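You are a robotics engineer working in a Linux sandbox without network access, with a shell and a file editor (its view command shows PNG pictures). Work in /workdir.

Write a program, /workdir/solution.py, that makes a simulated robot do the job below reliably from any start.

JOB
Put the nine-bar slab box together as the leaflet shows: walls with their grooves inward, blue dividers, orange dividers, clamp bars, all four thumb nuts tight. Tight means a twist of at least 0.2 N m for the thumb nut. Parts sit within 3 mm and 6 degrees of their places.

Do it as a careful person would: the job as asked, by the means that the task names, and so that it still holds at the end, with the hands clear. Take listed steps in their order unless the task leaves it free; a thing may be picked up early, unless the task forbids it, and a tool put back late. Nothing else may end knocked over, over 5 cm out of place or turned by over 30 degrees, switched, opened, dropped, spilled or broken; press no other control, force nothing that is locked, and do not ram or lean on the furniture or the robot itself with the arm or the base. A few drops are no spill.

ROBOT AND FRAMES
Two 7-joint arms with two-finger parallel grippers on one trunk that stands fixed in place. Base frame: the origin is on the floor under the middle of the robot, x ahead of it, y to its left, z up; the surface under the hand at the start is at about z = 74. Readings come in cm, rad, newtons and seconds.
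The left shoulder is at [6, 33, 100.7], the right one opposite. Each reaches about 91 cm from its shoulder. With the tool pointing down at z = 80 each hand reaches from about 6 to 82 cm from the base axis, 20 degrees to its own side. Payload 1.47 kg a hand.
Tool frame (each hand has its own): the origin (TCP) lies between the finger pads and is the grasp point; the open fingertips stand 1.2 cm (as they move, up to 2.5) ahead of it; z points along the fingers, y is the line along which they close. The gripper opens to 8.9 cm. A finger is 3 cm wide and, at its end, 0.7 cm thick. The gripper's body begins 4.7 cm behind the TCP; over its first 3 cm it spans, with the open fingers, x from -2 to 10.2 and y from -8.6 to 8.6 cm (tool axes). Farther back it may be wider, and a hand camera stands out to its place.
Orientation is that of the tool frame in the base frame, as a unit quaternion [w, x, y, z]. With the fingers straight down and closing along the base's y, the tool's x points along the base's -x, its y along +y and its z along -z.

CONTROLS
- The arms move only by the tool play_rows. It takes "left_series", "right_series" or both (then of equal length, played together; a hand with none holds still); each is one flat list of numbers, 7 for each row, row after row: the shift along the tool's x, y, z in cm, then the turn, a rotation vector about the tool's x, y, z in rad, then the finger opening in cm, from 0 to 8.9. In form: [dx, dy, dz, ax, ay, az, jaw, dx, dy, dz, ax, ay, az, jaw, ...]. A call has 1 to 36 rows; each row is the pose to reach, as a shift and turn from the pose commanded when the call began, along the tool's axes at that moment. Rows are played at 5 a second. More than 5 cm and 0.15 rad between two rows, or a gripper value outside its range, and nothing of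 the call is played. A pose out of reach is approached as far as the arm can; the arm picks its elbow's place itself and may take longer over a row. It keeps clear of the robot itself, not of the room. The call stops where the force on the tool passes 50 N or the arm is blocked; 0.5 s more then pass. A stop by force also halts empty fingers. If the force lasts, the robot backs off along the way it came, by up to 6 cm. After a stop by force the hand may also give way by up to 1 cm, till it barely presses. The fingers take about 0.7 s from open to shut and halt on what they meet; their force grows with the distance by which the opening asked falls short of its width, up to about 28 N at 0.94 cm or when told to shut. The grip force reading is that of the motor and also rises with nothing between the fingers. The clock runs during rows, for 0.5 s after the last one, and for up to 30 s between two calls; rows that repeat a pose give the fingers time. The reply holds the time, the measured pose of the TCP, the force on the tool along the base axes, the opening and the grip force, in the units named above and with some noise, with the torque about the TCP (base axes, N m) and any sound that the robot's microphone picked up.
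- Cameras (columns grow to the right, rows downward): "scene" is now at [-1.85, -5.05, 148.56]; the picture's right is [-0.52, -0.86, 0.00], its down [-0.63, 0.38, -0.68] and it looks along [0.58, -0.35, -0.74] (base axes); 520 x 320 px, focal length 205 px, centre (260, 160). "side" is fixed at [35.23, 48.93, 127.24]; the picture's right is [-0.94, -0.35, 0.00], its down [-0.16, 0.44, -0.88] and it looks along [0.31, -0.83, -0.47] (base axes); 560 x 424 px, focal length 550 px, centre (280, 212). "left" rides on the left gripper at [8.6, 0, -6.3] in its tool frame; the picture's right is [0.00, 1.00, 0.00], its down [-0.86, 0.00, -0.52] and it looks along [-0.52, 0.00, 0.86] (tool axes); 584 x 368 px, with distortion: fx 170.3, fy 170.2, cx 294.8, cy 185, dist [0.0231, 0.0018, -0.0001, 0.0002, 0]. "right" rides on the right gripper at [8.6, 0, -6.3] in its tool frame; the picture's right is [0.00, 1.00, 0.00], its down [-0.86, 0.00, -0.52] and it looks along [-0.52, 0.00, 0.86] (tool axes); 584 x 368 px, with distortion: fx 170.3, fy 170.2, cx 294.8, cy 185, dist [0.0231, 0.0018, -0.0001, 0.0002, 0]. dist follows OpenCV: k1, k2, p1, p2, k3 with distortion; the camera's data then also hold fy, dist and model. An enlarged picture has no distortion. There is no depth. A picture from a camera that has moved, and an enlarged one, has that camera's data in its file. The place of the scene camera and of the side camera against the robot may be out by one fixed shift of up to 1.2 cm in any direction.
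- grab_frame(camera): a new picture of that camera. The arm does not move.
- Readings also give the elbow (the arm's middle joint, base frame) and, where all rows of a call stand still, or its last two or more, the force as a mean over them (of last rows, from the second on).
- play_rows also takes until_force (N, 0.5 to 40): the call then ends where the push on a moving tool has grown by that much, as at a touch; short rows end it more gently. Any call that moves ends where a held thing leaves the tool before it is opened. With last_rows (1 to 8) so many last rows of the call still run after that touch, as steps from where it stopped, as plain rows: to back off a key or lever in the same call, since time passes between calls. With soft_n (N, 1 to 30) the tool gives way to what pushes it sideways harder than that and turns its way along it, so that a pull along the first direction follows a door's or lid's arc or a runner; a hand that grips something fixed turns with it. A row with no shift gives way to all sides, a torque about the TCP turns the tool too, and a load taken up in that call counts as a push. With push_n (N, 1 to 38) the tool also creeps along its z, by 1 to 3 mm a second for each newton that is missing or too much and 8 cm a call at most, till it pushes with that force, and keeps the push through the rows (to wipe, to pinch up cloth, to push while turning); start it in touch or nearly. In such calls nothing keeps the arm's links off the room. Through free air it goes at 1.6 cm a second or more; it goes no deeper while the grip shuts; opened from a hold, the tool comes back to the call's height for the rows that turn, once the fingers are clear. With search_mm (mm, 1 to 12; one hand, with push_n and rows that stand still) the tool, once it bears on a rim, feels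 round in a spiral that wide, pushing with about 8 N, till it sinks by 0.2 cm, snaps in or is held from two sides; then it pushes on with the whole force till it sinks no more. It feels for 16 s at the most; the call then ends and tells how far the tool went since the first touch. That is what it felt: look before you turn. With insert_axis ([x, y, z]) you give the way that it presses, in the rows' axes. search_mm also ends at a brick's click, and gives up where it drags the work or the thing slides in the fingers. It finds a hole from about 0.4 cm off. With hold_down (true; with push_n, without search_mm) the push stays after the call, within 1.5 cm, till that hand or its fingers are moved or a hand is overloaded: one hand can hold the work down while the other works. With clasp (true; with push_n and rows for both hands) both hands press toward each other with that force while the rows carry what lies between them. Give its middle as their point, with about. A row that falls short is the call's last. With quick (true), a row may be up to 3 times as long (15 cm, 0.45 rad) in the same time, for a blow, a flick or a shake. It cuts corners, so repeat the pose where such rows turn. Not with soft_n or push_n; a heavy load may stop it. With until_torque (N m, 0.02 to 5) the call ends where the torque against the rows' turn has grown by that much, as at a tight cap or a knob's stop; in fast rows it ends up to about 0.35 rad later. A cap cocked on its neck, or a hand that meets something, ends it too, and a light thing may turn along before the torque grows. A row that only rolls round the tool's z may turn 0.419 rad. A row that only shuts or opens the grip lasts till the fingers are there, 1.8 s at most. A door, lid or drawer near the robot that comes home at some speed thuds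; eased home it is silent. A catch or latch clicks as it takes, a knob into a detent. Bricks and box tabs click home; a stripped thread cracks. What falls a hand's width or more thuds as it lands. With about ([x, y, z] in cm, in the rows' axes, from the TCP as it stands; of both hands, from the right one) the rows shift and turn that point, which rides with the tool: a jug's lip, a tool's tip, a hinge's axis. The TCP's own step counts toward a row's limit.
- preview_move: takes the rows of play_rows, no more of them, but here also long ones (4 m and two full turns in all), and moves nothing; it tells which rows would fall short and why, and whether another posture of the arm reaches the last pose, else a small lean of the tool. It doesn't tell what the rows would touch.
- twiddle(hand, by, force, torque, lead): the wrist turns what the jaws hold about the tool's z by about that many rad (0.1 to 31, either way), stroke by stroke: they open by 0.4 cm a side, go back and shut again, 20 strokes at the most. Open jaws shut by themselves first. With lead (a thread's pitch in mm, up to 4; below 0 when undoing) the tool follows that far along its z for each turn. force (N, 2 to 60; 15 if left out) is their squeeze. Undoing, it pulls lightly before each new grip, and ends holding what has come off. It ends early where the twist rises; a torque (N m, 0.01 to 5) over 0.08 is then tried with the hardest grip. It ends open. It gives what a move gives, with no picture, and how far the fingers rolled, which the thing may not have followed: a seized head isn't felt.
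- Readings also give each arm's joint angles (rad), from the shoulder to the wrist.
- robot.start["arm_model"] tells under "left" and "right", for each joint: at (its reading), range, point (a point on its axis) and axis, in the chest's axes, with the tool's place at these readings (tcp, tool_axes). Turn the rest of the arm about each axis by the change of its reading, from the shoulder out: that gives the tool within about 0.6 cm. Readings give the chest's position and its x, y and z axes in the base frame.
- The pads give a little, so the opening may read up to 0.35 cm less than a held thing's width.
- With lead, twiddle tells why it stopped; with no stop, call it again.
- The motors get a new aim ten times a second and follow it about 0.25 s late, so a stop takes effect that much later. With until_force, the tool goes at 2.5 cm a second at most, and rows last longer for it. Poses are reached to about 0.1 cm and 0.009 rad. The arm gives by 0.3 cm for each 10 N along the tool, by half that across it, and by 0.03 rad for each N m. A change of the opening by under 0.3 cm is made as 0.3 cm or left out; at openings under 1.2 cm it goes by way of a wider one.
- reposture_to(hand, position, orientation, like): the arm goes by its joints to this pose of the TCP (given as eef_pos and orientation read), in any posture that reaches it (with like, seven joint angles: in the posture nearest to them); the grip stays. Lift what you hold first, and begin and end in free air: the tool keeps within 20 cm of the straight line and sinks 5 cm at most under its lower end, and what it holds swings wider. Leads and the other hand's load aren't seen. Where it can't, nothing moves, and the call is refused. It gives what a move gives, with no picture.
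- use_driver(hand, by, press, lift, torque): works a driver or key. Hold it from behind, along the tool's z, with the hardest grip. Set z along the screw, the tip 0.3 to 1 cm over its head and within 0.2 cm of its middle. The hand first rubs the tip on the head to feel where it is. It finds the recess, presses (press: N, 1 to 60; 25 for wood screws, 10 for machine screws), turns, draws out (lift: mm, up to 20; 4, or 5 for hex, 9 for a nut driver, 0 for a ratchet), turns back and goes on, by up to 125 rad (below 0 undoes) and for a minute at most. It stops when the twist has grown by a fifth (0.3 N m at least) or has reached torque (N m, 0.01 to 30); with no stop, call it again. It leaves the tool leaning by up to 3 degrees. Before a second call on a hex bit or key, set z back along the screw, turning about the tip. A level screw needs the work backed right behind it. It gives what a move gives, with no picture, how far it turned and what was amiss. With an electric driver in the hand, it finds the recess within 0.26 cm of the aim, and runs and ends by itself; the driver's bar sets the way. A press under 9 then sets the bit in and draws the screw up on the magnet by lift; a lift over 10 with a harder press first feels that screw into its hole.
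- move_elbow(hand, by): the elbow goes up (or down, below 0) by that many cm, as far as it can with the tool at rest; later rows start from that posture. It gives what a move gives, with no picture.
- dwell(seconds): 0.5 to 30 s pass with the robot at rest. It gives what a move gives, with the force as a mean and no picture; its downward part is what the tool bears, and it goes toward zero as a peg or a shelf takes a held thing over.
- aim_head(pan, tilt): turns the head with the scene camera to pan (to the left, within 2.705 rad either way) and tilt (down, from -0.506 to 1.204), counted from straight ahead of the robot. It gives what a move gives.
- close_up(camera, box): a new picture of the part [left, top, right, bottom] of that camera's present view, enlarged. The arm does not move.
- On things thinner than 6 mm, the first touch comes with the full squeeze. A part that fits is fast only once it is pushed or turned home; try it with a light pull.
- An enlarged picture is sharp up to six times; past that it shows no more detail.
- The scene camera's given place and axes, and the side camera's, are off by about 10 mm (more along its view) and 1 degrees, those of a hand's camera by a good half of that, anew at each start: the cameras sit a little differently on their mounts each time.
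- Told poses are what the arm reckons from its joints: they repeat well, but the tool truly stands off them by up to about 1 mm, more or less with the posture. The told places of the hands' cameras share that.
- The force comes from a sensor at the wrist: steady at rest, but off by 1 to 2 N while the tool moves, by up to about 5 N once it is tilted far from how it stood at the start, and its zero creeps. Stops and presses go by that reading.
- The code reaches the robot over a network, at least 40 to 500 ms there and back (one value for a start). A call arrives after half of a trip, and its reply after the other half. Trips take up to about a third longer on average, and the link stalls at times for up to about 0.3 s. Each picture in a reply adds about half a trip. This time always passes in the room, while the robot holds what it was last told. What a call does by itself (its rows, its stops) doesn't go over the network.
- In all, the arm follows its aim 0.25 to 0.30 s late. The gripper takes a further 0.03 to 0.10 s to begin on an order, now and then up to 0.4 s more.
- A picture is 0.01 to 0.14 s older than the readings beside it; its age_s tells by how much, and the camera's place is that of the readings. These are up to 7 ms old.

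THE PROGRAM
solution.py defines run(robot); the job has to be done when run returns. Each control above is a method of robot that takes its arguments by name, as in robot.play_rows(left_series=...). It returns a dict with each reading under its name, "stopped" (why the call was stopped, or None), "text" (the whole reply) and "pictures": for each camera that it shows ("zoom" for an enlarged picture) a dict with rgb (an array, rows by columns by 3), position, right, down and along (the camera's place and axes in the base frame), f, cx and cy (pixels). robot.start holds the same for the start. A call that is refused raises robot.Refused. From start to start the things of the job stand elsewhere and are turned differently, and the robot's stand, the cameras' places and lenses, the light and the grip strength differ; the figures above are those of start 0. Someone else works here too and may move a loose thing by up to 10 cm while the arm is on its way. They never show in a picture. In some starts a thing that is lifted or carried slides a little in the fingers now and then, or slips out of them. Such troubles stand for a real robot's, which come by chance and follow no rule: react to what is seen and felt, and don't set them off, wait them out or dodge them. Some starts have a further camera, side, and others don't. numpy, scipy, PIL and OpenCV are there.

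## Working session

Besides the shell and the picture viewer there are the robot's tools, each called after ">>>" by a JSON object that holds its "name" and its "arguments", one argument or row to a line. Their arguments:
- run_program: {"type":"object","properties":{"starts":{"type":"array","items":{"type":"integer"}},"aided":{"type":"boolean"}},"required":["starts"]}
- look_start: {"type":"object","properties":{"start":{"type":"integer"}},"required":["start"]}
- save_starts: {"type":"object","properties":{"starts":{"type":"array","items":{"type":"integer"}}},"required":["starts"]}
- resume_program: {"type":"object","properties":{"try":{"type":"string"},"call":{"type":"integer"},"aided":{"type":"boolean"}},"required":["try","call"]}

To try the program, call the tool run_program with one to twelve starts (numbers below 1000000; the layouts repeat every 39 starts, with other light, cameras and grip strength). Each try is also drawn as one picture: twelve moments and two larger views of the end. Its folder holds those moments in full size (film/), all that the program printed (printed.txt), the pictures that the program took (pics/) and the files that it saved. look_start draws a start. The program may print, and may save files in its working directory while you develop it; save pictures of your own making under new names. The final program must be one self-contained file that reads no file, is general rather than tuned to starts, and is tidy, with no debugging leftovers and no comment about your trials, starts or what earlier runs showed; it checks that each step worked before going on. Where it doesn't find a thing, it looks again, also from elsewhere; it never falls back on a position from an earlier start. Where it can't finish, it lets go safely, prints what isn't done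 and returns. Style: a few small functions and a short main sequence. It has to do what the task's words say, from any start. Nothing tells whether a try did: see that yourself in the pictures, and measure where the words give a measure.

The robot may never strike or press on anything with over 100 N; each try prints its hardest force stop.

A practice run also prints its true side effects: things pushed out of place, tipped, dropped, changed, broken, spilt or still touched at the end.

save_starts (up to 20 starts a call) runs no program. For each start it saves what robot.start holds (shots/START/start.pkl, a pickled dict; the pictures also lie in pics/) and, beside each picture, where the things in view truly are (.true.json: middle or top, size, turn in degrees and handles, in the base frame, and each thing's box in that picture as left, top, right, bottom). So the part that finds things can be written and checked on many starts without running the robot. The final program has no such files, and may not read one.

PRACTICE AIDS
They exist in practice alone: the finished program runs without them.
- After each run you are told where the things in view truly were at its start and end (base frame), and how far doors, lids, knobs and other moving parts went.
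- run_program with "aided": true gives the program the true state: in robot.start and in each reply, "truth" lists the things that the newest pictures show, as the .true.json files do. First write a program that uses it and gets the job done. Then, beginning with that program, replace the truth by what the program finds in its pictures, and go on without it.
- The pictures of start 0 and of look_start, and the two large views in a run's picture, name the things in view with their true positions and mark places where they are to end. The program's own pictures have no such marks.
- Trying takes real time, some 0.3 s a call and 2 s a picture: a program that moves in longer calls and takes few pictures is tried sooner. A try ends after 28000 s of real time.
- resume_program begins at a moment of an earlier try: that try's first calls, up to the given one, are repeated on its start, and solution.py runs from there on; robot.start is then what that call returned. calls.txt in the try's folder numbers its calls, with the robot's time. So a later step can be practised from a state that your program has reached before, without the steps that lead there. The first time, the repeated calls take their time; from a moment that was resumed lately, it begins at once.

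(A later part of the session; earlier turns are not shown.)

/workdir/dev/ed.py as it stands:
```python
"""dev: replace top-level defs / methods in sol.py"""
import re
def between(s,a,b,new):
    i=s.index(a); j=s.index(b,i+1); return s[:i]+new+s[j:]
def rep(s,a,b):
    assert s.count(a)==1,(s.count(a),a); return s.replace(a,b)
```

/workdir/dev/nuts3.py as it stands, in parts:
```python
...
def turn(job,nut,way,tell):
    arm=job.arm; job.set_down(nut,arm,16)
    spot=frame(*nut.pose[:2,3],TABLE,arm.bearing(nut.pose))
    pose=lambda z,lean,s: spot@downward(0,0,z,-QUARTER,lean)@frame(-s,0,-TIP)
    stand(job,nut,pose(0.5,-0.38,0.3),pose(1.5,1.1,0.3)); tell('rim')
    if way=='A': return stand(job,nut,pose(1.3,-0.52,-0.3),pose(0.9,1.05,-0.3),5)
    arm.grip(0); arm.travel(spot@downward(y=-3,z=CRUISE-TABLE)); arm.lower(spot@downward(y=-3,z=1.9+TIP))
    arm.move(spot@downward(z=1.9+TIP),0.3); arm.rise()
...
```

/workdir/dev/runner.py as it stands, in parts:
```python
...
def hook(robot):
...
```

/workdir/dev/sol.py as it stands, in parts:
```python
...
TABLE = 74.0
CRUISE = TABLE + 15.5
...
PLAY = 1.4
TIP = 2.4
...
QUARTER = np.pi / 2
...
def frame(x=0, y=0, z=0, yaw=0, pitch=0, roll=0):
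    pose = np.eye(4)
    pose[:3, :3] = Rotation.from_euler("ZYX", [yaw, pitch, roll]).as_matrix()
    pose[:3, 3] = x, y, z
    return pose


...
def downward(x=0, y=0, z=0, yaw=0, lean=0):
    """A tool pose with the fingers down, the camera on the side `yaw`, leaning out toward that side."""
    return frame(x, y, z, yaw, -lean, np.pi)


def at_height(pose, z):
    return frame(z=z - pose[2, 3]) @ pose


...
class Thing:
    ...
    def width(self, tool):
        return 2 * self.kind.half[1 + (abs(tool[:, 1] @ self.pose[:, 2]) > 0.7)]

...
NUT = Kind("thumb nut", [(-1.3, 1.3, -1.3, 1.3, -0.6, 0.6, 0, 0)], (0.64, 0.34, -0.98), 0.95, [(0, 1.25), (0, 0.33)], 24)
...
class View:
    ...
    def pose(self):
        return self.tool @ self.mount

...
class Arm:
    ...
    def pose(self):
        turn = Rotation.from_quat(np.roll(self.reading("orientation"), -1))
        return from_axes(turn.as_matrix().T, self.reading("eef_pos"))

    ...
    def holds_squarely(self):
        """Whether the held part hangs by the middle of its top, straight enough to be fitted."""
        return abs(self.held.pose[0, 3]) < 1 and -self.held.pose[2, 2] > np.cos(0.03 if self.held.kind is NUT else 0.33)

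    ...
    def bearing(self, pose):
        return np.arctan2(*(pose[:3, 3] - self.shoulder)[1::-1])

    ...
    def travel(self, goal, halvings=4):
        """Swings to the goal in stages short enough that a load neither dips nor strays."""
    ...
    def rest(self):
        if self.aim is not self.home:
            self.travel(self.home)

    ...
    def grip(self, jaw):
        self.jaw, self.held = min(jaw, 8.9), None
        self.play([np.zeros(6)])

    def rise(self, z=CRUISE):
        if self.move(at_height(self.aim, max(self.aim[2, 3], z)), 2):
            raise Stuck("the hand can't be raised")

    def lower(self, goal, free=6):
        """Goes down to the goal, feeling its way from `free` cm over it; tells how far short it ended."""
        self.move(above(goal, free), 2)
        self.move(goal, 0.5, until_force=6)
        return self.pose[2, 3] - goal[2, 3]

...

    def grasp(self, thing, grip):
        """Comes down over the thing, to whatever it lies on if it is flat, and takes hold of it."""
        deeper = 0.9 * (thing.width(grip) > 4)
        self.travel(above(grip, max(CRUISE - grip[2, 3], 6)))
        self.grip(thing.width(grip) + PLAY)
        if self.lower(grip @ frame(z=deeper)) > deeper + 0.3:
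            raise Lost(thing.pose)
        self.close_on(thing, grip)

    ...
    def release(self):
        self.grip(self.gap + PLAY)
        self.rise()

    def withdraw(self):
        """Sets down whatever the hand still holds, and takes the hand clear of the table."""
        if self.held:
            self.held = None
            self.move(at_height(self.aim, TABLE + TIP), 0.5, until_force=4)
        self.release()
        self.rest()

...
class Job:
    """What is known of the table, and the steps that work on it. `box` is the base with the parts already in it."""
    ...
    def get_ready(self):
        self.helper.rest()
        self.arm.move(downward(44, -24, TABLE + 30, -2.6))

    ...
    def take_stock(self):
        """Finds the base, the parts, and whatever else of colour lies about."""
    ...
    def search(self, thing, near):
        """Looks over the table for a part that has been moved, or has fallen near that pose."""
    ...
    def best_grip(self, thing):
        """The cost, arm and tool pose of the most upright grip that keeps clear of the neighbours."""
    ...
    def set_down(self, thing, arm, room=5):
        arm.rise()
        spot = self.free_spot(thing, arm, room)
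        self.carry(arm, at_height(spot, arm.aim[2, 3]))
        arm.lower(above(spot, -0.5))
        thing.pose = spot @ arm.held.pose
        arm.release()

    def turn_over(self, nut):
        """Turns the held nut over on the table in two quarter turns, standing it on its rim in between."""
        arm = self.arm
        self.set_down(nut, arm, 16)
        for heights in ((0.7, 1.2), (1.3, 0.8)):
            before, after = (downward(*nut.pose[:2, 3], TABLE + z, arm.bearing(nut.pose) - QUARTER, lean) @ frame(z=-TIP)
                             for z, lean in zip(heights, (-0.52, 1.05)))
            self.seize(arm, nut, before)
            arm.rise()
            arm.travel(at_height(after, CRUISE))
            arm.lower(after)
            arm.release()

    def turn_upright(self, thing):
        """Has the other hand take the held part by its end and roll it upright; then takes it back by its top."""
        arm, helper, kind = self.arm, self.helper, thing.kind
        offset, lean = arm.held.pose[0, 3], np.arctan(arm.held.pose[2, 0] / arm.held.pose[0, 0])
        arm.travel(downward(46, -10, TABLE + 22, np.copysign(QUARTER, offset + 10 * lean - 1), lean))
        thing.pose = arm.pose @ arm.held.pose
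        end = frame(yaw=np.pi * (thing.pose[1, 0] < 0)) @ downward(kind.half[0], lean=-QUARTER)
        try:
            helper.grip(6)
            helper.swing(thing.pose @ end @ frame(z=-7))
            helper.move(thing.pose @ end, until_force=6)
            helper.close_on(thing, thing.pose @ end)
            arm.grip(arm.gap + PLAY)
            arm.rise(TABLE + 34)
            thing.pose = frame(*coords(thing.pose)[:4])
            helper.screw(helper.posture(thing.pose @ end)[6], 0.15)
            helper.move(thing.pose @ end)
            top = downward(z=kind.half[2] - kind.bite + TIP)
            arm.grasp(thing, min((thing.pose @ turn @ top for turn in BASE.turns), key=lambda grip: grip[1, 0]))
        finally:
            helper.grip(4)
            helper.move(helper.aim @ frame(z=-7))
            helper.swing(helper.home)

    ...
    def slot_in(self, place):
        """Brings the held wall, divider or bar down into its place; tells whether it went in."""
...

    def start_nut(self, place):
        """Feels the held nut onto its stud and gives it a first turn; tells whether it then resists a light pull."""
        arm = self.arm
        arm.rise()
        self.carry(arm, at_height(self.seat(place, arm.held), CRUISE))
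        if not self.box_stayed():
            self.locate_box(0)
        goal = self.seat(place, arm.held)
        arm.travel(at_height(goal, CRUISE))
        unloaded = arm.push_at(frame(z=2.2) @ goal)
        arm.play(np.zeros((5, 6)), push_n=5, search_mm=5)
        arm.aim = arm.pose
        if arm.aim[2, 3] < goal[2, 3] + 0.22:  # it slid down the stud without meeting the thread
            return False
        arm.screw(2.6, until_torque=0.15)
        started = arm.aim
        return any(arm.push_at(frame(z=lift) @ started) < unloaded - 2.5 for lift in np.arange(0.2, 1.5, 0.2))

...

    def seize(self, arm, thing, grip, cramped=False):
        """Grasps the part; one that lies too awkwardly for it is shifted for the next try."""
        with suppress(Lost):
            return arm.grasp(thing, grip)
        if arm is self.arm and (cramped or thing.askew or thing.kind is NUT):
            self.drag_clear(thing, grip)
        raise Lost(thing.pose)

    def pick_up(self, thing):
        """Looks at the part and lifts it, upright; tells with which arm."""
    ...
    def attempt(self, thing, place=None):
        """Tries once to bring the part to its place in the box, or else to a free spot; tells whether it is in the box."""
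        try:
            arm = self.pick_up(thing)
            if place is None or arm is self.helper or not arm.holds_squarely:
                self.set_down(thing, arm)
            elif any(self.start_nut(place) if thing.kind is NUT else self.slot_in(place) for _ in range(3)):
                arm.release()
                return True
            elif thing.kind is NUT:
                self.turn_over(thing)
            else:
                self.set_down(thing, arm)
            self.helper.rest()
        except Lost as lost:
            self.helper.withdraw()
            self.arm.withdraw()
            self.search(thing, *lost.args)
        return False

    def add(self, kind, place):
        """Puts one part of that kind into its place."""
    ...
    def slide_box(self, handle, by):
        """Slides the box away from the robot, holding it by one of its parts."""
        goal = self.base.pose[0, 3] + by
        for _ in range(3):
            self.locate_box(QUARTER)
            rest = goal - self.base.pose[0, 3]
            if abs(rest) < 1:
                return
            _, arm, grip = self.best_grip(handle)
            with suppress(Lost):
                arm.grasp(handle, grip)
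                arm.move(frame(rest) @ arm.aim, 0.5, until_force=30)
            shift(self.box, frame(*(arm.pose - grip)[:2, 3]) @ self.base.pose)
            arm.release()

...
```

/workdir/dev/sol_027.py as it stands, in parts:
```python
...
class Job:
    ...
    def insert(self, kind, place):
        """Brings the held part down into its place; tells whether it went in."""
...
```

```bash
cd /workdir/dev; cmp sol.py sol_049.py && python3 - <<'E'
from ed import *
s=open('sol.py').read()
s=between(s,'    def turn_over(self, nut):','    def turn_upright(','''    def turn_over(self, nut):
        """Turns the held nut over on the table in two quarter turns; in between it stands on its rim, and may roll a little."""
        arm = self.arm
        self.set_down(nut, arm, 16)
        spot = frame(*nut.pose[:2, 3], TABLE, arm.bearing(nut.pose) - QUARTER)
        for offset, heights, leans in ((-0.3, (0.5, 1.5), (-0.38, 1.1)), (0.3, (1.05, 0.9), (-0.52, 1.05))):
            before, after = (spot @ downward(z=z, lean=lean) @ frame(offset, 0, -TIP) for z, lean in zip(heights, leans))
            arm.grasp(nut, before, play=4)
            arm.rise()
            arm.travel(at_height(after, CRUISE))
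            arm.lower(after)
            arm.release()

''')
s=rep(s,'    def grasp(self, thing, grip):','    def grasp(self, thing, grip, play=PLAY):')
s=rep(s,'        self.grip(thing.width(grip) + PLAY)\n','        self.grip(thing.width(grip) + play)\n')
s=rep(s,'def seize(self, arm, thing, grip, cramped=False):','def seize(self, arm, thing, grip, cramped):')
s=rep(s,'''        """Whether the held part hangs by the middle of its top, straight enough to be fitted."""
        return abs(''','''        """Whether a part hangs by the middle of its top, straight enough to be fitted."""
        return self.held and abs(''')
s=rep(s,'def start_nut(self, place):','def start_nut(self, nut, place):')
s=rep(s,'''  # it slid down the stud without meeting the thread
            return False
''','''  # upside down, it slides down the stud without meeting the thread
            self.turn_over(nut)
            return False
''')
s=between(s,'            if place is None or arm is self.helper','            self.helper.rest()\n        except Lost','''            for _ in range(3):
                if place is None or not self.arm.holds_squarely:
                    break
                if self.start_nut(thing, place) if thing.kind is NUT else self.slot_in(place):
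                    arm.release()
                    return True
            if arm.held:
                self.set_down(thing, arm)
''')
open('sol.py','w').write(s)
E
diff sol_049.py sol.py; python3 -c "import sol"
cat > flip.py <<'E'
"""practice fixture: the whole job, with three nuts turned upside down beforehand"""
import sys; sys.path.insert(0,'/workdir/dev')
from runner import *
def run(robot):
    robot=hook(robot); add=Job.add; turn=Job.turn_over
    def ad(job,kind,place):
        if len(job.box)==11:
            for t in sorted(job.loose,key=lambda t:job.best_grip(t)[0])[:3]:
                try:
                    arm=job.pick_up(t)
                    if job.arm.holds_squarely: turn(job,t)
                    else: job.set_down(t,arm); job.helper.rest()
                except Lost as l: job.helper.withdraw(); job.arm.withdraw(); job.search(t,*l.args)
            robot.say('#FLIPPED')
        if kind is NUT: print('nut',end=' ')
        return add(job,kind,place)
    def tu(job,nut):
        print('turn',end=''); turn(job,nut); print('ed',end=' ')
    Job.add,Job.turn_over=ad,tu
    try: sol.run(robot)
    except Exception: robot.say(traceback.format_exc()); print(traceback.format_exc()[-200:])
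E
cp flip.py ../solution.py
```

```text
449,450c449,450
<         """Whether the held part hangs by the middle of its top, straight enough to be fitted."""
<         return abs(self.held.pose[0, 3]) < 1 and -self.held.pose[2, 2] > np.cos(0.03 if self.held.kind is NUT else 0.33)
---
>         """Whether a part hangs by the middle of its top, straight enough to be fitted."""
>         return self.held and abs(self.held.pose[0, 3]) < 1 and -self.held.pose[2, 2] > np.cos(0.03 if self.held.kind is NUT else 0.33)
581c581
<     def grasp(self, thing, grip):
---
>     def grasp(self, thing, grip, play=PLAY):
585c585
<         self.grip(thing.width(grip) + PLAY)
---
>         self.grip(thing.width(grip) + play)
763c763
<         """Turns the held nut over on the table in two quarter turns, standing it on its rim in between."""
---
>         """Turns the held nut over on the table in two quarter turns; in between it stands on its rim, and may roll a little."""
766,769c766,769
<         for heights in ((0.7, 1.2), (1.3, 0.8)):
<             before, after = (downward(*nut.pose[:2, 3], TABLE + z, arm.bearing(nut.pose) - QUARTER, lean) @ frame(z=-TIP)
<                              for z, lean in zip(heights, (-0.52, 1.05)))
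<             self.seize(arm, nut, before)
---
>         spot = frame(*nut.pose[:2, 3], TABLE, arm.bearing(nut.pose) - QUARTER)
>         for offset, heights, leans in ((-0.3, (0.5, 1.5), (-0.38, 1.1)), (0.3, (1.05, 0.9), (-0.52, 1.05))):
>             before, after = (spot @ downward(z=z, lean=lean) @ frame(offset, 0, -TIP) for z, lean in zip(heights, leans))
>             arm.grasp(nut, before, play=4)
816c816
<     def start_nut(self, place):
---
>     def start_nut(self, nut, place):
828c828,829
<         if arm.aim[2, 3] < goal[2, 3] + 0.22:  # it slid down the stud without meeting the thread
---
>         if arm.aim[2, 3] < goal[2, 3] + 0.22:  # upside down, it slides down the stud without meeting the thread
>             self.turn_over(nut)
882c883
<     def seize(self, arm, thing, grip, cramped=False):
---
>     def seize(self, arm, thing, grip, cramped):
907,914c908,914
<             if place is None or arm is self.helper or not arm.holds_squarely:
<                 self.set_down(thing, arm)
<             elif any(self.start_nut(place) if thing.kind is NUT else self.slot_in(place) for _ in range(3)):
<                 arm.release()
<                 return True
<             elif thing.kind is NUT:
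<                 self.turn_over(thing)
<             else:
---
>             for _ in range(3):
>                 if place is None or not self.arm.holds_squarely:
>                     break
>                 if self.start_nut(thing, place) if thing.kind is NUT else self.slot_in(place):
>                     arm.release()
>                     return True
>             if arm.held:
```

>>> {"name": "run_program", "arguments": {
  "starts": [117,126,134,132],
  "aided": true
}}

```text
start 117: the program ran to its end; ended at 2399 s after 1461 calls; force stops 0; side effects: none; picture: runs/052_start117/film.png
truly, at the start (base frame, cm): slab box base middle [71.4, -28.4, 78.1], turned -90.0 degrees; long wall middle [68.9, -11.7, 77.1], turned 0.0 degrees; long wall middle [68.9, -45.1, 77.1], turned -180.0 degrees; short wall middle [68.9, -7.4, 77.1], turned 0.0 degrees; short wall middle [68.9, -49.4, 77.1], turned -180.0 degrees; blue divider middle [68.9, -3.4, 77.1], turned 0.0 degrees; blue divider middle [68.9, -53.4, 77.1], turned -180.0 degrees; orange divider middle [68.9, 0.1, 77.1], turned 0.0 degrees; orange divider middle [68.9, -56.9, 77.1], turned -180.0 degrees; clamp bar middle [55.3, -26.1, 74.5], turned 71.0 degrees; clamp bar middle [39.1, -16.6, 74.5], turned 91.0 degrees; thumb nut middle [46.1, -37.9, 74.6], turned 155.0 degrees; thumb nut middle [86.6, 2.9, 74.6], turned -80.0 degrees; thumb nut middle [54.2, -61.1, 74.6], turned 164.0 degrees; thumb nut middle [54.5, -55.1, 74.6], turned -68.0 degrees; green soap strip middle [54.9, 9.8, 74.7], turned 0.0 degrees
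truly, at the end (base frame, cm): slab box base middle [71.0, -28.7, 78.1], turned -90.0 degrees; long wall middle [78.8, -28.6, 77.7], turned -90.0 degrees; long wall middle [63.1, -28.6, 77.7], turned 90.0 degrees; short wall middle [71.0, -18.7, 77.7], turned 0.0 degrees; short wall middle [71.0, -38.5, 77.7], turned -180.0 degrees; blue divider middle [73.4, -28.6, 77.7], turned 90.0 degrees; blue divider middle [68.6, -28.6, 77.7], turned -90.0 degrees; orange divider middle [71.0, -31.8, 77.7], turned 0.0 degrees; orange divider middle [71.0, -25.5, 77.7], turned -180.0 degrees; clamp bar middle [62.6, -28.6, 80.7], turned -90.0 degrees; clamp bar middle [79.6, -28.5, 80.7], turned 90.0 degrees; thumb nut middle [79.5, -18.0, 81.8], turned 163.0 degrees; thumb nut middle [62.5, -39.3, 81.8], turned -116.0 degrees; thumb nut middle [62.5, -18.1, 81.8], turned 128.0 degrees; thumb nut middle [79.5, -39.2, 81.8], turned 175.0 degrees; green soap strip middle [54.9, 40.3, 74.7], turned -1.0 degrees
nut turnturned nut turned nut turned nut

start 126: the program ran to its end; ended at 3369 s after 1712 calls; force stops 0; side effects: none; picture: runs/052_start126/film.png
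truly, at the start (base frame, cm): slab box base middle [70.2, -29.4, 78.1], turned -92.0 degrees; long wall middle [68.9, -11.7, 77.1], turned 0.0 degrees; long wall middle [68.9, -45.1, 77.1], turned -180.0 degrees; short wall middle [68.9, -7.4, 77.1], turned 0.0 degrees; short wall middle [68.9, -49.4, 77.1], turned -180.0 degrees; blue divider middle [68.9, -3.4, 77.1], turned 0.0 degrees; blue divider middle [68.9, -53.4, 77.1], turned -180.0 degrees; orange divider middle [68.9, 0.1, 77.1], turned 0.0 degrees; orange divider middle [68.9, -56.9, 77.1], turned -180.0 degrees; clamp bar middle [57.0, -27.3, 74.5], turned -88.0 degrees; clamp bar middle [52.3, -28.4, 74.5], turned -87.0 degrees; thumb nut middle [52.4, -55.7, 74.6], turned 138.0 degrees; thumb nut middle [41.9, -19.3, 74.6], turned 154.0 degrees; thumb nut middle [41.5, -46.2, 74.6], turned -124.0 degrees; thumb nut middle [47.9, -46.0, 74.6], turned -153.0 degrees; green soap strip middle [54.9, 40.3, 74.7], turned -1.0 degrees
truly, at the end (base frame, cm): slab box base middle [69.8, -29.4, 78.1], turned -91.0 degrees; long wall middle [77.6, -29.5, 77.7], turned -91.0 degrees; long wall middle [62.0, -29.3, 77.7], turned 89.0 degrees; short wall middle [70.0, -19.4, 77.7], turned -1.0 degrees; short wall middle [69.7, -39.3, 77.7], turned 179.0 degrees; blue divider middle [72.2, -29.4, 77.7], turned 89.0 degrees; blue divider middle [67.4, -29.3, 77.7], turned -91.0 degrees; orange divider middle [69.8, -32.5, 77.7], turned -1.0 degrees; orange divider middle [69.8, -26.2, 77.7], turned 179.0 degrees; clamp bar middle [61.4, -29.3, 80.7], turned -91.0 degrees; clamp bar middle [78.4, -29.5, 80.7], turned -91.0 degrees; thumb nut middle [78.4, -18.9, 81.8], turned -135.0 degrees; thumb nut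 middle [61.1, -39.9, 81.8], turned -75.0 degrees; thumb nut middle [61.5, -18.7, 81.8], turned 76.0 degrees; thumb nut middle [78.1, -40.1, 81.8], turned -171.0 degrees; green soap strip middle [54.9, 40.3, 74.7], turned -1.0 degrees
nut turnturned turnnut nut nut turnturned

start 134: the program ran to its end; ended at 2680 s after 1599 calls; force stops 0; side effects: none; picture: runs/052_start134/film.png
truly, at the start (base frame, cm): slab box base middle [69.7, -37.3, 78.1], turned -90.0 degrees; long wall middle [68.9, -21.7, 77.1], turned 0.0 degrees; long wall middle [68.9, -55.1, 77.1], turned -180.0 degrees; short wall middle [68.9, -17.4, 77.1], turned 0.0 degrees; short wall middle [68.9, -59.4, 77.1], turned -180.0 degrees; blue divider middle [68.9, -13.4, 77.1], turned 0.0 degrees; blue divider middle [68.9, -63.4, 77.1], turned -180.0 degrees; orange divider middle [68.9, -9.9, 77.1], turned 0.0 degrees; orange divider middle [68.9, -66.9, 77.1], turned -180.0 degrees; clamp bar middle [54.6, -42.8, 74.5], turned -91.0 degrees; clamp bar middle [44.8, -20.2, 74.5], turned -28.0 degrees; thumb nut middle [50.1, -10.2, 74.6], turned 52.0 degrees; thumb nut middle [42.5, -49.0, 74.6], turned -31.0 degrees; thumb nut middle [46.7, -44.0, 74.6], turned -81.0 degrees; thumb nut middle [53.4, -62.2, 74.6], turned -137.0 degrees; green soap strip middle [54.9, -0.2, 74.7], turned 0.0 degrees
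truly, at the end (base frame, cm): slab box base middle [68.7, -37.3, 78.1], turned -93.0 degrees; long wall middle [60.9, -37.0, 77.7], turned 87.0 degrees; long wall middle [76.5, -37.7, 77.7], turned -93.0 degrees; short wall middle [69.3, -27.4, 77.7], turned -2.0 degrees; short wall middle [68.3, -47.2, 77.7], turned 177.0 degrees; blue divider middle [66.3, -37.3, 77.7], turned -93.0 degrees; blue divider middle [71.1, -37.4, 77.7], turned 87.0 degrees; orange divider middle [68.9, -34.2, 77.7], turned -2.0 degrees; orange divider middle [68.5, -40.5, 77.7], turned 178.0 degrees; clamp bar middle [60.4, -36.9, 80.7], turned 87.0 degrees; clamp bar middle [77.3, -37.6, 80.7], turned 87.0 degrees; thumb nut middle [77.7, -27.1, 81.8], turned -94.0 degrees; thumb nut middle [60.7, -26.3, 81.8], turned -82.0 degrees; thumb nut middle [59.8, -47.5, 81.8], turned -17.0 degrees; thumb nut middle [76.8, -48.3, 81.8], turned -84.0 degrees; green soap strip middle [54.9, 30.3, 74.7], turned -1.0 degrees
nut turnturnturnturned nut turnnut turned nut

start 132: the program ran to its end; ended at 2710 s after 1710 calls; force stops 0; side effects: none; picture: runs/052_start132/film.png
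truly, at the start (base frame, cm): slab box base middle [71.4, -28.4, 78.1], turned -90.0 degrees; long wall middle [68.9, -11.7, 77.1], turned 0.0 degrees; long wall middle [68.9, -45.1, 77.1], turned -180.0 degrees; short wall middle [68.9, -7.4, 77.1], turned 0.0 degrees; short wall middle [68.9, -49.4, 77.1], turned -180.0 degrees; blue divider middle [68.9, -3.4, 77.1], turned 0.0 degrees; blue divider middle [68.9, -53.4, 77.1], turned -180.0 degrees; orange divider middle [68.9, 0.1, 77.1], turned 0.0 degrees; orange divider middle [68.9, -56.9, 77.1], turned -180.0 degrees; clamp bar middle [56.2, -27.9, 74.5], turned 98.0 degrees; clamp bar middle [46.9, -14.3, 74.5], turned -95.0 degrees; thumb nut middle [59.0, 4.8, 74.6], turned 41.0 degrees; thumb nut middle [44.5, -42.7, 74.6], turned 151.0 degrees; thumb nut middle [78.9, -61.9, 74.6], turned -18.0 degrees; thumb nut middle [59.2, -63.3, 74.6], turned 12.0 degrees; green soap strip middle [54.9, 9.8, 74.7], turned 0.0 degrees
truly, at the end (base frame, cm): slab box base middle [69.1, -28.1, 78.1], turned -88.0 degrees; long wall middle [76.9, -27.9, 77.7], turned -88.0 degrees; long wall middle [61.3, -28.3, 77.7], turned 92.0 degrees; short wall middle [68.9, -18.2, 77.7], turned 2.0 degrees; short wall middle [69.4, -38.0, 77.7], turned -178.0 degrees; blue divider middle [71.6, -28.1, 77.7], turned 91.0 degrees; blue divider middle [66.8, -28.2, 77.7], turned -89.0 degrees; orange divider middle [69.2, -31.2, 77.7], turned 2.0 degrees; orange divider middle [69.0, -25.0, 77.7], turned -178.0 degrees; clamp bar middle [77.6, -27.7, 80.7], turned -88.0 degrees; clamp bar middle [60.7, -28.4, 80.7], turned -89.0 degrees; thumb nut middle [60.3, -17.7, 81.8], turned -104.0 degrees; thumb nut middle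 [77.9, -38.4, 81.8], turned 65.0 degrees; thumb nut middle [61.0, -38.9, 81.8], turned -30.0 degrees; thumb nut middle [77.3, -17.2, 81.8], turned 14.0 degrees; green soap strip middle [54.9, 40.3, 74.7], turned -1.0 degrees
nut turned nut turned nut nut
```

```bash
cd /workdir; cp dev/sol_049.py solution.py
```

```text
(no output)
```

```bash
cd /workdir; for s in 117 126 134 132; do echo == $s; W=260 dev/lg 052_start$s | awk '/#FLIPPED/{f=1} f' | grep -v '#lower\|grab_frame\|#fit' | grep -B4 'turn_over raised' | sed -E 's/ T=\[[^]]*\]//; s/stopped in row.*force on.*/TOUCH/; s/\(right hand\): the held thing//; s/; the comm.*//' | cut -c1-150; done; for s in 117 126 134 132; do echo $s grasps $(grep -c '^#grasp [^r]' runs/052_start$s/log.txt) slips $(grep -c 'left the tool' runs/052_start$s/log.txt) searches $(grep -c '^#search [^r]' runs/052_start$s/log.txt); done
```

```text
== 117
722 repos p=[46.08,-63.93,89.48] a=-127.5,-0.5,-0.0 F=[-0.5,1.0,-0.8] g=2.6
723 repos p=[46.48,-63.33,89.48] a=-122.5,20.8,0.1 F=[-0.1,1.3,-0.8] g=2.6
724 repos p=[47.0,-62.76,89.49] a=-118.7,41.8,-0.2 F=[0.0,1.6,-0.5] g=2.6
725 repos p=[47.44,-62.19,89.56] a=-127.4,63.0,-0.4 F=[-0.3,1.5,-0.3] g=0.0 heard: thud | stopped  left the tool
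#turn_over raised Lost [46.09 -63.93 88.64 -18.94 74.31 -70.49]
== 126
718 repos p=[40.01,-22.01,89.43] a=-74.7,-0.5,0.1 F=[-1.0,0.3,-0.4] g=2.59
719 repos p=[39.76,-21.26,89.48] a=-73.2,20.5,0.2 F=[-1.0,0.1,-0.6] g=2.59
720 repos p=[39.51,-20.54,89.47] a=-69.9,41.8,0.2 F=[-0.9,0.1,-0.5] g=2.59
721 repos p=[38.88,-20.76,88.62] a=-73.1,54.2,0.4 F=[-1.1,-0.1,0.2] g=0.0 heard: thud | stopped  left the tool
#turn_over raised Lost [39.5 -22.75 87.46 -166.5 14.74 75.51]
--
918 play_ p=[42.01,-65.15,83.0] a=-130.1,-29.6,-0.2 F=[-1.2,0.1,-0.2] g=6.65
919 play_ p=[42.08,-65.08,76.96] a=-130.1,-29.6,-0.0 F=[-0.9,0.0,0.4] g=6.65
920 play_ p=[42.0,-65.13,76.95] a=-130.1,-29.6,-0.0 F=[-1.3,0.0,0.2] g=0.0
#grasp raised Lost [43. -64. 74.6 -99.96 0 0]
#turn_over raised Lost [43. -64. 74.6 -99.96 0 0]
--
1439 play_ p=[45.09,-65.26,83.0] a=-127.6,-29.9,0.1 F=[-1.0,-0.4,0.4] g=6.55
1440 play_ p=[45.12,-65.18,76.95] a=-127.6,-29.9,0.1 F=[-1.3,0.2,-0.1] g=6.55
1441 play_ p=[45.12,-65.2,76.98] a=-127.5,-29.8,0.1 F=[-1.1,0.3,-0.3] g=2.56
1442 play_ p=[45.16,-65.22,85.13] a=-127.6,-29.9,0.2 F=[-1.3,0.1,-0.2] g=0.0 stopped in row 5  left the tool
#turn_over raised Lost [46.08 -64.05 82.75 112.28 0.14 -0.16]
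== 134
750 play_ p=[43.65,-17.34,82.99] a=-65.6,-29.8,-0.2 F=[0.2,-0.6,1.6] g=6.63
751 play_ p=[43.59,-17.31,76.95] a=-65.6,-29.9,-0.1 F=[0.0,-0.8,1.4] g=6.63
752 play_ p=[43.59,-17.3,76.97] a=-65.6,-29.9,-0.1 F=[0.1,-0.7,1.4] g=2.64
753 play_ p=[43.57,-17.36,87.31] a=-65.7,-29.7,0.0 F=[-0.3,-1.1,1.0] g=0.0 stopped in row 6  left the tool
#turn_over raised Lost [42.98 -16.06 84.93 129.31 0.12 0.01]
--
825 repos p=[40.04,-57.89,89.52] a=-127.2,-0.5,-0.0 F=[-0.1,-0.2,0.6] g=2.51
826 repos p=[40.51,-57.25,89.5] a=-124.1,20.9,0.0 F=[0.1,-0.1,0.6] g=2.51
827 repos p=[40.96,-56.69,89.54] a=-118.8,41.7,0.1 F=[0.4,0.2,0.0] g=2.51
828 repos p=[41.15,-56.11,89.2] a=-126.3,61.7,0.1 F=[0.8,-0.1,0.3] g=0.0 heard: thud | stopped  left the tool
#turn_over raised Lost [39.86 -57.88 88.29 -32.47 29.74 -82.44]
--
891 repos p=[58.06,-18.35,89.44] a=15.6,0.2,-0.3 F=[0.0,-0.8,1.0] g=2.6
892 repos p=[49.82,-23.67,89.54] a=12.1,0.1,-0.1 F=[0.2,-0.7,0.6] g=2.6
893 repos p=[44.94,-27.39,89.57] a=-15.4,0.3,0.2 F=[0.3,-0.9,1.0] g=0.0 heard: thud | stopped  left the tool
#set_down raised Lost [45.01 -27.4 87.47 -165.4 0.36 0.02]
#turn_over raised Lost [45.01 -27.4 87.47 -165.4 0.36 0.02]
--
1141 play_ p=[42.6,-64.49,82.87] a=-129.9,-21.8,-0.0 F=[0.2,-0.9,1.5] g=6.63
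1142 play_ p=[42.6,-64.47,76.83] a=-129.9,-21.8,-0.0 F=[0.2,-0.7,1.6] g=6.63
1143 play_ p=[42.62,-64.44,76.87] a=-129.9,-21.8,-0.0 F=[0.0,-1.0,1.6] g=2.51
1144 play_ p=[42.64,-64.39,89.54] a=-129.7,-21.8,0.0 F=[0.7,-0.8,1.1] g=0.0 heard: thud | stopped in row 7  left the tool
#turn_over raised Lost [43.01 -63.94 87.27 -99.75 -0.02 0.02]
== 132
117 grasps 39 slips 2 searches 3
126 grasps 44 slips 5 searches 9
134 grasps 38 slips 6 searches 6
132 grasps 39 slips 4 searches 9
```

```bash
cd /workdir; for s in 132 126; do echo == $s; W=260 dev/lg 052_start$s | grep 'raised\|left the tool\|#search [^r]\|#find \|#find_f\|#slide_box\|#drag\|FLIPPED\|#fit thumb nut.*q=0.[012]\|#fit [^t].*q=0.[0123]' | tail -n +10 | sed -E 's/ T=\[[^]]*\]//; s/ F=\[[^]]*\]//; s/stopped in row.*force on.*/TOUCH/; s/\(right hand\): the held thing//; s/; the comm.*//; s/moved \[[^]]*\]//; s/ err .*//' | cut -c1-130; done
```

```text
== 132
 #find thumb nut n=1 True at [58.97 4.79 74.6 -0.16] 1.3s
#slide_box long wall@[63.7 -28.4 77.7 90] -7.46
149 repos p=[59.2,-27.47,93.08] a=-89.8,-0.3,0.3 g=0.0 heard: thud | stopped  left the tool
#search long wall@[68.9 -11.7 77.1 0] [59.21 -27.48 90.89 -89.84 0.32 0.32]
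 #find_fallen long wall True at [57.58 -27.5 77.79 -89.53 0.34 -2.89] true [58.3, -27.6, 77.8] -90.0 16
#grasp raised Lost [57.17 -27.45 77.92 -89.85 0.17 -12.16]
#drag_clear long wall@[57.2 -27.5 77.9 -89.9] [57.64 -27.46 80.07 90.15 -0.17 -167.84]
#search long wall@[57.2 -27.5 77.9 -89.9] [57.17 -27.45 77.92 -89.85 0.17 -12.16]
 #find_fallen long wall True at [61.74 -27.55 75.91 -89.76 0.28 -89.35] true [61.8, -27.5, 75.8] -90.0 90
#grasp raised Lost [61.78 -27.57 75.76 -89.86 0.04 -89.21]
#drag_clear long wall@[61.8 -27.6 75.8 -89.9] [61.76 -27.57 77.56 90.14 -0.04 179.21]
#search long wall@[61.8 -27.6 75.8 -89.9] [61.78 -27.57 75.76 -89.86 0.04 -89.21]
 #find_fallen long wall True at [59.01 -27.58 75.74 -89.22 0.17 -82.88] true [59.0, -27.5, 75.8] -90.0 90
#grasp raised Lost [58.97 -27.57 75.81 -89.47 0.5 -91.34]
#drag_clear long wall@[59. -27.6 75.8 -89.5] [59.01 -27.58 77.61 90.53 -0.5 -178.66]
#search long wall@[59. -27.6 75.8 -89.5] [58.97 -27.57 75.81 -89.47 0.5 -91.34]
 #find_fallen long wall True at [58.55 -27.66 77.25 -88.2 2.45 51.77] true [58.3, -27.5, 75.8] -89.0 90
#grasp raised Lost [58.37 -27.05 77.14 -88.78 1.36 57.44]
#drag_clear long wall@[58.4 -27. 77.1 -88.8] [59.27 -22.02 78.83 61.71 -38.39 -136.65]
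#search long wall@[58.4 -27. 77.1 -88.8] [58.37 -27.05 77.14 -88.78 1.36 57.44]
 #find_fallen long wall True at [58.27 -27.45 75.46 -88.63 -0.42 -76.78] true [58.1, -27.5, 75.8] -89.0 90
#grasp raised Lost [58.16 -27.49 75.89 -88.97 0.06 -95.83]
#drag_clear long wall@[58.2 -27.5 75.9 -89.] [58.34 -27.49 77.68 91.03 -0.06 -174.17]
#search long wall@[58.2 -27.5 75.9 -89.] [58.16 -27.49 75.89 -88.97 0.06 -95.83]
 #find_fallen long wall True at [60.49 -27.44 75.87 -90.35 0.06 -89.48] true [60.5, -27.5, 75.8] -90.0 90
952 play_ p=[42.98,-3.97,80.04] a=-51.7,-0.0,-0.3 g=0.0 stopped in row 5  left the tool
#lower raised Lost [42.94 -3.93 77.98 143.3 -0.07 0.25]
#set_down raised Lost [42.94 -3.93 77.98 143.3 -0.07 0.25]
#turn_over raised Lost [42.94 -3.93 77.98 143.3 -0.07 0.25]
#search thumb nut@[44.5 -42.7 74.6 179.3] [42.94 -3.93 77.98 143.3 -0.07 0.25]
 #find thumb nut n=1 True at [43.45 -3.7 74.6 -179.92] 1.4s
1012 play_ p=[39.78,-46.52,87.76] a=-110.9,-21.7,0.1 g=0.0 stopped in row 7  left the tool
#turn_over raised Lost [39.99 -45.98 85.47 -65.93 -0.12 0.07]
#search thumb nut@[40 -46. 74.6 -65.9] [39.99 -45.98 85.47 -65.93 -0.12 0.07]
 #find thumb nut n=1 True at [40.2 -45.51 74.6 0.54] 1.4s
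#FLIPPED
1243 play_ p=[40.13,-45.52,85.03] a=-14.3,0.2,0.3 g=0.0 stopped in row 5  left the tool
#search thumb nut@[40.2 -45.5 74.6 0.6] [40.16 -45.52 82.95 0.75 -0.26 0.2]
 #find thumb nut n=1 True at [42.08 -50.77 74.6 179.46] 1.4s
#slide_box clamp bar@[53.9 -28.4 80.7 91.5] 7.46
== 126
#slide_box long wall@[62.4 -29.2 77.7 88.6] -6.37
371 play_ p=[68.88,0.03,89.15] a=0.3,5.6,-0.0 g=0.0 stopped in row 6  left the tool
#search orange divider@[68.9 0.1 77. 0.4] [68.91 0.03 86.97 0.34 0.11 -0.02]
 #find_fallen orange divider True at [66.62 0.25 77.52 1.83 -9.93 -1.72] true [66.6, 0.2, 77.8] 2.0 10
644 play_ p=[41.44,-46.27,85.48] a=-13.8,0.1,-0.2 g=0.0 stopped in row 5  left the tool
#search thumb nut@[41.5 -46.2 74.6 -178.8] [41.46 -46.28 83.4 -178.78 0.08 0.24]
 #find thumb nut n=1 True at [45.18 -51.2 74.6 -178.58] 1.5s
#FLIPPED
721 repos p=[38.88,-20.76,88.62] a=-73.1,54.2,0.4 g=0.0 heard: thud | stopped  left the tool
#turn_over raised Lost [39.5 -22.75 87.46 -166.5 14.74 75.51]
#start_nut raised Lost [39.5 -22.75 87.46 -166.5 14.74 75.51]
#search thumb nut@[40 -22. 74.6 -177.1] [39.5 -22.75 87.46 -166.5 14.74 75.51]
 #find thumb nut n=1 True at [38.69 -21.53 74.6 -0.31] 1.4s
829 repos p=[59.47,-9.87,89.53] a=23.3,-0.4,-0.2 g=0.0 heard: thud | stopped  left the tool
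#start_nut raised Lost [59.45 -9.89 87.45 143.32 -0.06 0.41]
#search thumb nut@[42.8 -3.8 74.6 158.3] [59.45 -9.89 87.45 143.32 -0.06 0.41]
 #find thumb nut n=1 True at [59.11 -11.76 74.6 179.99] 1.4s
#grasp raised Lost [43. -64. 74.6 -99.96 0 0]
#turn_over raised Lost [43. -64. 74.6 -99.96 0 0]
#start_nut raised Lost [43. -64. 74.6 -99.96 0 0]
#search thumb nut@[43. -64. 74.6 -100] [43. -64. 74.6 -99.96 0 0]
 #find thumb nut n=1 True at [46.11 -61.94 74.6 -1.74] 1.5s
#grasp raised Lost [46.14 -61.77 74.6 -1.71 0 0]
#drag_clear thumb nut@[46.1 -61.8 74.6 -1.7] [46.14 -61.77 76.65 -31.71 0 -180]
#search thumb nut@[46.1 -61.8 74.6 -1.7] [46.14 -61.77 74.6 -1.71 0 0]
 #find thumb nut n=1 True at [45.89 -61.79 74.6 179.4] 1.7s
#grasp raised Lost [38.67 -21.43 74.6 -0.31 0 0]
#drag_clear thumb nut@[38.7 -21.4 74.6 -0.3] [38.67 -21.43 76.65 14.69 0 180]
#search thumb nut@[38.7 -21.4 74.6 -0.3] [38.67 -21.43 74.6 -0.31 0 0]
 #find thumb nut n=1 True at [39.16 -21.43 74.6 179.83] 1.5s
1442 play_ p=[45.16,-65.22,85.13] a=-127.6,-29.9,0.2 g=0.0 stopped in row 5  left the tool
#turn_over raised Lost [46.08 -64.05 82.75 112.28 0.14 -0.16]
#start_nut raised Lost [46.08 -64.05 82.75 112.28 0.14 -0.16]
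#search thumb nut@[46. -64. 74.6 112.2] [46.08 -64.05 82.75 112.28 0.14 -0.16]
 #find thumb nut n=1 True at [55.72 -63.33 74.6 -179.55] 1.4s
#grasp raised Lost [55.71 -63.21 74.6 -179.55 0 0]
#drag_clear thumb nut@[55.7 -63.2 74.6 -179.6] [55.71 -63.21 76.65 -29.55 0 -180]
#search thumb nut@[55.7 -63.2 74.6 -179.6] [55.71 -63.21 74.6 -179.55 0 0]
 #find thumb nut n=1 True at [57.02 -61.58 74.6 -1.13] 1.4s
#slide_box clamp bar@[55.4 -29.2 80.7 89.6] 6.37
```

```bash
cd /workdir/dev; cp sol.py sol_052.py; python3 - <<'E'
from ed import *
s=open('sol.py').read()
s=rep(s,'''            arm.rise()
            arm.travel(at_height(after, CRUISE))
            arm.lower(after)
''','''            arm.rise(TABLE + 6)
            arm.travel(at_height(after, TABLE + 6))
            arm.lower(after, 2)
''')
open('sol.py','w').write(s)
E
cat > nuts4.py <<'E'
"""practice fixture: a nut turned over again and again"""
import sys; sys.path.insert(0,'/workdir/dev')
from runner import *
def run(robot):
    robot=hook(robot)
    def tell():
        a.travel(downward(*t.pose[:2,3],CRUISE+4,a.bearing(t.pose),0)@frame(-2,3)); robot.grab_frame(camera='right')
        u=min((u for u in robot.truth if u['name']=='thumb nut'),key=lambda u:norm(u['centre'][:2]-t.pose[:2,3]),default=None)
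        print(u and (u['centre'][:2],u['tilt']),end='; '); return u
    try:
        job=Job(robot); a=job.arm; job.get_ready(); job.take_stock()
        t=min((t for t in job.loose if t.kind is NUT),key=lambda t:job.best_grip(t)[0])
        for k in range(8):
            try: job.pick_up(t); job.turn_over(t)
            except Lost as l: print('LOST',end=' '); a.release()
            u=tell()
            if u: t.pose=frame(*u['centre'][:2],74.6)
            else: job.search(t,t.pose)
    except Exception: robot.say(traceback.format_exc()); print(traceback.format_exc()[-300:])
E
cp nuts4.py ../solution.py
```

```text
(no output)
```

>>> {"name": "run_program", "arguments": {
  "starts": [128,130,131],
  "aided": true
}}

```text
start 128: the program ran to its end; ended at 807 s after 521 calls; force stops 0; side effects: none; picture: runs/053_start128/film.png
truly, at the start (base frame, cm): slab box base middle [71.6, -29.0, 78.1], turned -89.0 degrees; long wall middle [68.9, -11.7, 77.1], turned 0.0 degrees; long wall middle [68.9, -45.1, 77.1], turned -180.0 degrees; short wall middle [68.9, -7.4, 77.1], turned 0.0 degrees; short wall middle [68.9, -49.4, 77.1], turned -180.0 degrees; blue divider middle [68.9, -3.4, 77.1], turned 0.0 degrees; blue divider middle [68.9, -53.4, 77.1], turned -180.0 degrees; orange divider middle [68.9, 0.1, 77.1], turned 0.0 degrees; orange divider middle [68.9, -56.9, 77.1], turned -180.0 degrees; clamp bar middle [58.0, -27.6, 74.5], turned -92.0 degrees; clamp bar middle [50.2, -34.7, 74.5], turned -81.0 degrees; thumb nut middle [41.8, -14.2, 74.6], turned -101.0 degrees; thumb nut middle [47.4, -15.1, 74.6], turned 95.0 degrees; thumb nut middle [68.4, -69.2, 74.6], turned 10.0 degrees; thumb nut middle [54.0, -55.5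, 74.6], turned 40.0 degrees; green soap strip middle [54.9, 9.8, 74.7], turned 0.0 degrees
truly, at the end (base frame, cm): slab box base middle [71.6, -29.0, 78.1], turned -89.0 degrees; long wall middle [68.9, -11.7, 77.1], turned 0.0 degrees; long wall middle [68.9, -45.1, 77.1], turned -180.0 degrees; short wall middle [68.9, -7.4, 77.1], turned 0.0 degrees; short wall middle [68.9, -49.4, 77.1], turned -180.0 degrees; blue divider middle [68.9, -3.4, 77.1], turned 0.0 degrees; blue divider middle [68.9, -53.4, 77.1], turned -180.0 degrees; orange divider middle [68.9, 0.1, 77.1], turned 0.0 degrees; orange divider middle [68.9, -56.9, 77.1], turned -180.0 degrees; clamp bar middle [58.0, -27.6, 74.5], turned -92.0 degrees; clamp bar middle [50.2, -34.7, 74.5], turned -81.0 degrees; thumb nut middle [39.9, -0.7, 74.6], turned 2.0 degrees; thumb nut middle [47.4, -15.1, 74.6], turned 95.0 degrees; thumb nut middle [68.4, -69.2, 74.6], turned 10.0 degrees; thumb nut middle [54.0, -55.5, 74.6], turned 40.0 degrees; green soap strip middle [54.9, 9.8, 74.7], turned 0.0 degrees
([39.8, -0.8], 180); ([39.9, -0.7], 0); ([40.0, -0.9], 180); ([39.9, -0.7], 0); None; ([39.8, -0.8], 0); None; ([39.9, -0.7], 0);

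start 130: the program ran to its end; ended at 672 s after 364 calls; force stops 0; side effects: none; picture: runs/053_start130/film.png
truly, at the start (base frame, cm): slab box base middle [70.5, -27.4, 78.1], turned -86.0 degrees; long wall middle [68.9, -11.7, 77.1], turned 0.0 degrees; long wall middle [68.9, -45.1, 77.1], turned -180.0 degrees; short wall middle [68.9, -7.4, 77.1], turned 0.0 degrees; short wall middle [68.9, -49.4, 77.1], turned -180.0 degrees; blue divider middle [68.9, -3.4, 77.1], turned 0.0 degrees; blue divider middle [68.9, -53.4, 77.1], turned -180.0 degrees; orange divider middle [68.9, 0.1, 77.1], turned 0.0 degrees; orange divider middle [68.9, -56.9, 77.1], turned -180.0 degrees; clamp bar middle [45.4, -18.5, 74.5], turned 172.0 degrees; clamp bar middle [52.1, -46.0, 74.5], turned -92.0 degrees; thumb nut middle [53.5, -6.5, 74.6], turned 86.0 degrees; thumb nut middle [42.3, -5.5, 74.6], turned -134.0 degrees; thumb nut middle [41.9, -44.7, 74.6], turned 160.0 degrees; thumb nut middle [41.9, -39.0, 74.6], turned 28.0 degrees; green soap strip middle [54.9, 9.8, 74.7], turned 0.0 degrees
truly, at the end (base frame, cm): slab box base middle [70.5, -27.4, 78.1], turned -86.0 degrees; long wall middle [68.9, -11.7, 77.1], turned 0.0 degrees; long wall middle [68.9, -45.1, 77.1], turned -180.0 degrees; short wall middle [68.9, -7.4, 77.1], turned 0.0 degrees; short wall middle [68.9, -49.4, 77.1], turned -180.0 degrees; blue divider middle [68.9, -3.4, 77.1], turned 0.0 degrees; blue divider middle [68.9, -53.4, 77.1], turned -180.0 degrees; orange divider middle [68.9, 0.1, 77.1], turned 0.0 degrees; orange divider middle [68.9, -56.9, 77.1], turned -180.0 degrees; clamp bar middle [45.4, -18.5, 74.5], turned 172.0 degrees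; clamp bar middle [52.1, -46.0, 74.5], turned -92.0 degrees; thumb nut middle [40.1, -63.9, 74.6], turned -57.0 degrees; thumb nut middle [42.3, -5.5, 74.6], turned -134.0 degrees; thumb nut middle [41.9, -44.7, 74.6], turned 160.0 degrees; thumb nut middle [41.9, -39.0, 74.6], turned 28.0 degrees; green soap strip middle [54.9, 40.3, 74.7], turned -1.0 degrees
LOST ([39.8, -63.8], 0); LOST ([42.6, -71.3], 0); ([40.1, -63.9], 180); ([40.1, -63.8], 0); LOST ([40.3, -64.3], 90); LOST ([42.5, -63.6], 180); ([40.2, -63.8], 0); ([40.1, -63.9], 180);

start 131: the program ran to its end; ended at 714 s after 438 calls; force stops 0; side effects: none; picture: runs/053_start131/film.png
truly, at the start (base frame, cm): slab box base middle [71.4, -28.4, 78.1], turned -90.0 degrees; long wall middle [68.9, -11.7, 77.1], turned 0.0 degrees; long wall middle [68.9, -45.1, 77.1], turned -180.0 degrees; short wall middle [68.9, -7.4, 77.1], turned 0.0 degrees; short wall middle [68.9, -49.4, 77.1], turned -180.0 degrees; blue divider middle [68.9, -3.4, 77.1], turned 0.0 degrees; blue divider middle [68.9, -53.4, 77.1], turned -180.0 degrees; orange divider middle [68.9, 0.1, 77.1], turned 0.0 degrees; orange divider middle [68.9, -56.9, 77.1], turned -180.0 degrees; clamp bar middle [46.0, -22.6, 74.5], turned -89.0 degrees; clamp bar middle [52.7, -36.1, 74.5], turned -92.0 degrees; thumb nut middle [81.3, 0.5, 74.6], turned -19.0 degrees; thumb nut middle [55.5, -20.5, 74.6], turned -56.0 degrees; thumb nut middle [61.1, -63.7, 74.6], turned -100.0 degrees; thumb nut middle [57.5, -29.0, 74.6], turned -113.0 degrees; green soap strip middle [54.9, 9.8, 74.7], turned 0.0 degrees
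truly, at the end (base frame, cm): slab box base middle [71.4, -28.4, 78.1], turned -90.0 degrees; long wall middle [68.9, -11.7, 77.1], turned 0.0 degrees; long wall middle [68.9, -45.1, 77.1], turned -180.0 degrees; short wall middle [68.9, -7.4, 77.1], turned 0.0 degrees; short wall middle [68.9, -49.4, 77.1], turned -180.0 degrees; blue divider middle [68.9, -3.4, 77.1], turned 0.0 degrees; blue divider middle [68.9, -53.4, 77.1], turned -180.0 degrees; orange divider middle [68.9, 0.1, 77.1], turned 0.0 degrees; orange divider middle [68.9, -56.9, 77.1], turned -180.0 degrees; clamp bar middle [46.0, -22.6, 74.5], turned -89.0 degrees; clamp bar middle [52.7, -36.1, 74.5], turned -92.0 degrees; thumb nut middle [81.3, 0.5, 74.6], turned -19.0 degrees; thumb nut middle [55.5, -20.5, 74.6], turned -56.0 degrees; thumb nut middle [43.2, -63.7, 74.6], turned -24.0 degrees; thumb nut middle [57.5, -29.0, 74.6], turned -113.0 degrees; green soap strip middle [54.9, 40.3, 74.7], turned -1.0 degrees
([43.3, -63.8], 180); LOST ([48.5, -59.2], 180); ([43.2, -63.7], 0); ([43.2, -63.7], 180); ([43.3, -63.7], 0); ([43.3, -63.8], 180); ([43.2, -63.8], 0); ([43.2, -63.7], 180);
```

```bash
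cd /workdir; cp dev/sol_049.py solution.py; python3 - <<'E'
import glob,re,numpy as np
for f in sorted(glob.glob('/workdir/runs/053_*/log.txt')):
    T=open(f).read(); F=[(np.linalg.norm(eval(m.group(1))),l[:130]) for l in T.split('\n') for m in [re.search(r'F=(\[[^]]*\])',l)] if m]
    print(f,'refused',T.count('REFUSED'),'slips',T.count('left the tool'),'thud',T.count('thud'),'blocked',T.count('blocked'),max(F))
E
```

```text
/workdir/runs/053_start128/log.txt refused 0 slips 0 thud 0 blocked 0 (np.float64(4.410215414239989), '513 play_ t=795.4 p=[38.73,0.46,76.54] a=-46.6,60.2,0.1 F=[-1.8,-1.0,3.9] T=[-0.2,-0.12,0.01] g=2.57  rt=867')
/workdir/runs/053_start130/log.txt refused 0 slips 2 thud 0 blocked 0 (np.float64(7.463913182774837), '251 play_ t=474.5 p=[42.57,-61.95,77.64] a=-44.6,0.3,-0.0 F=[-2.3,0.1,7.1] T=[-0.11,0.08,-0.03] g=0.0  rt=480')
/workdir/runs/053_start131/log.txt refused 0 slips 0 thud 0 blocked 0 (np.float64(5.2), '267 play_ t=446.4 p=[44.24,-62.54,76.57] a=-130.0,60.1,0.1 F=[-1.6,1.2,4.8] T=[0.02,0.09,-0.03] g=2.55  rt=483')
```

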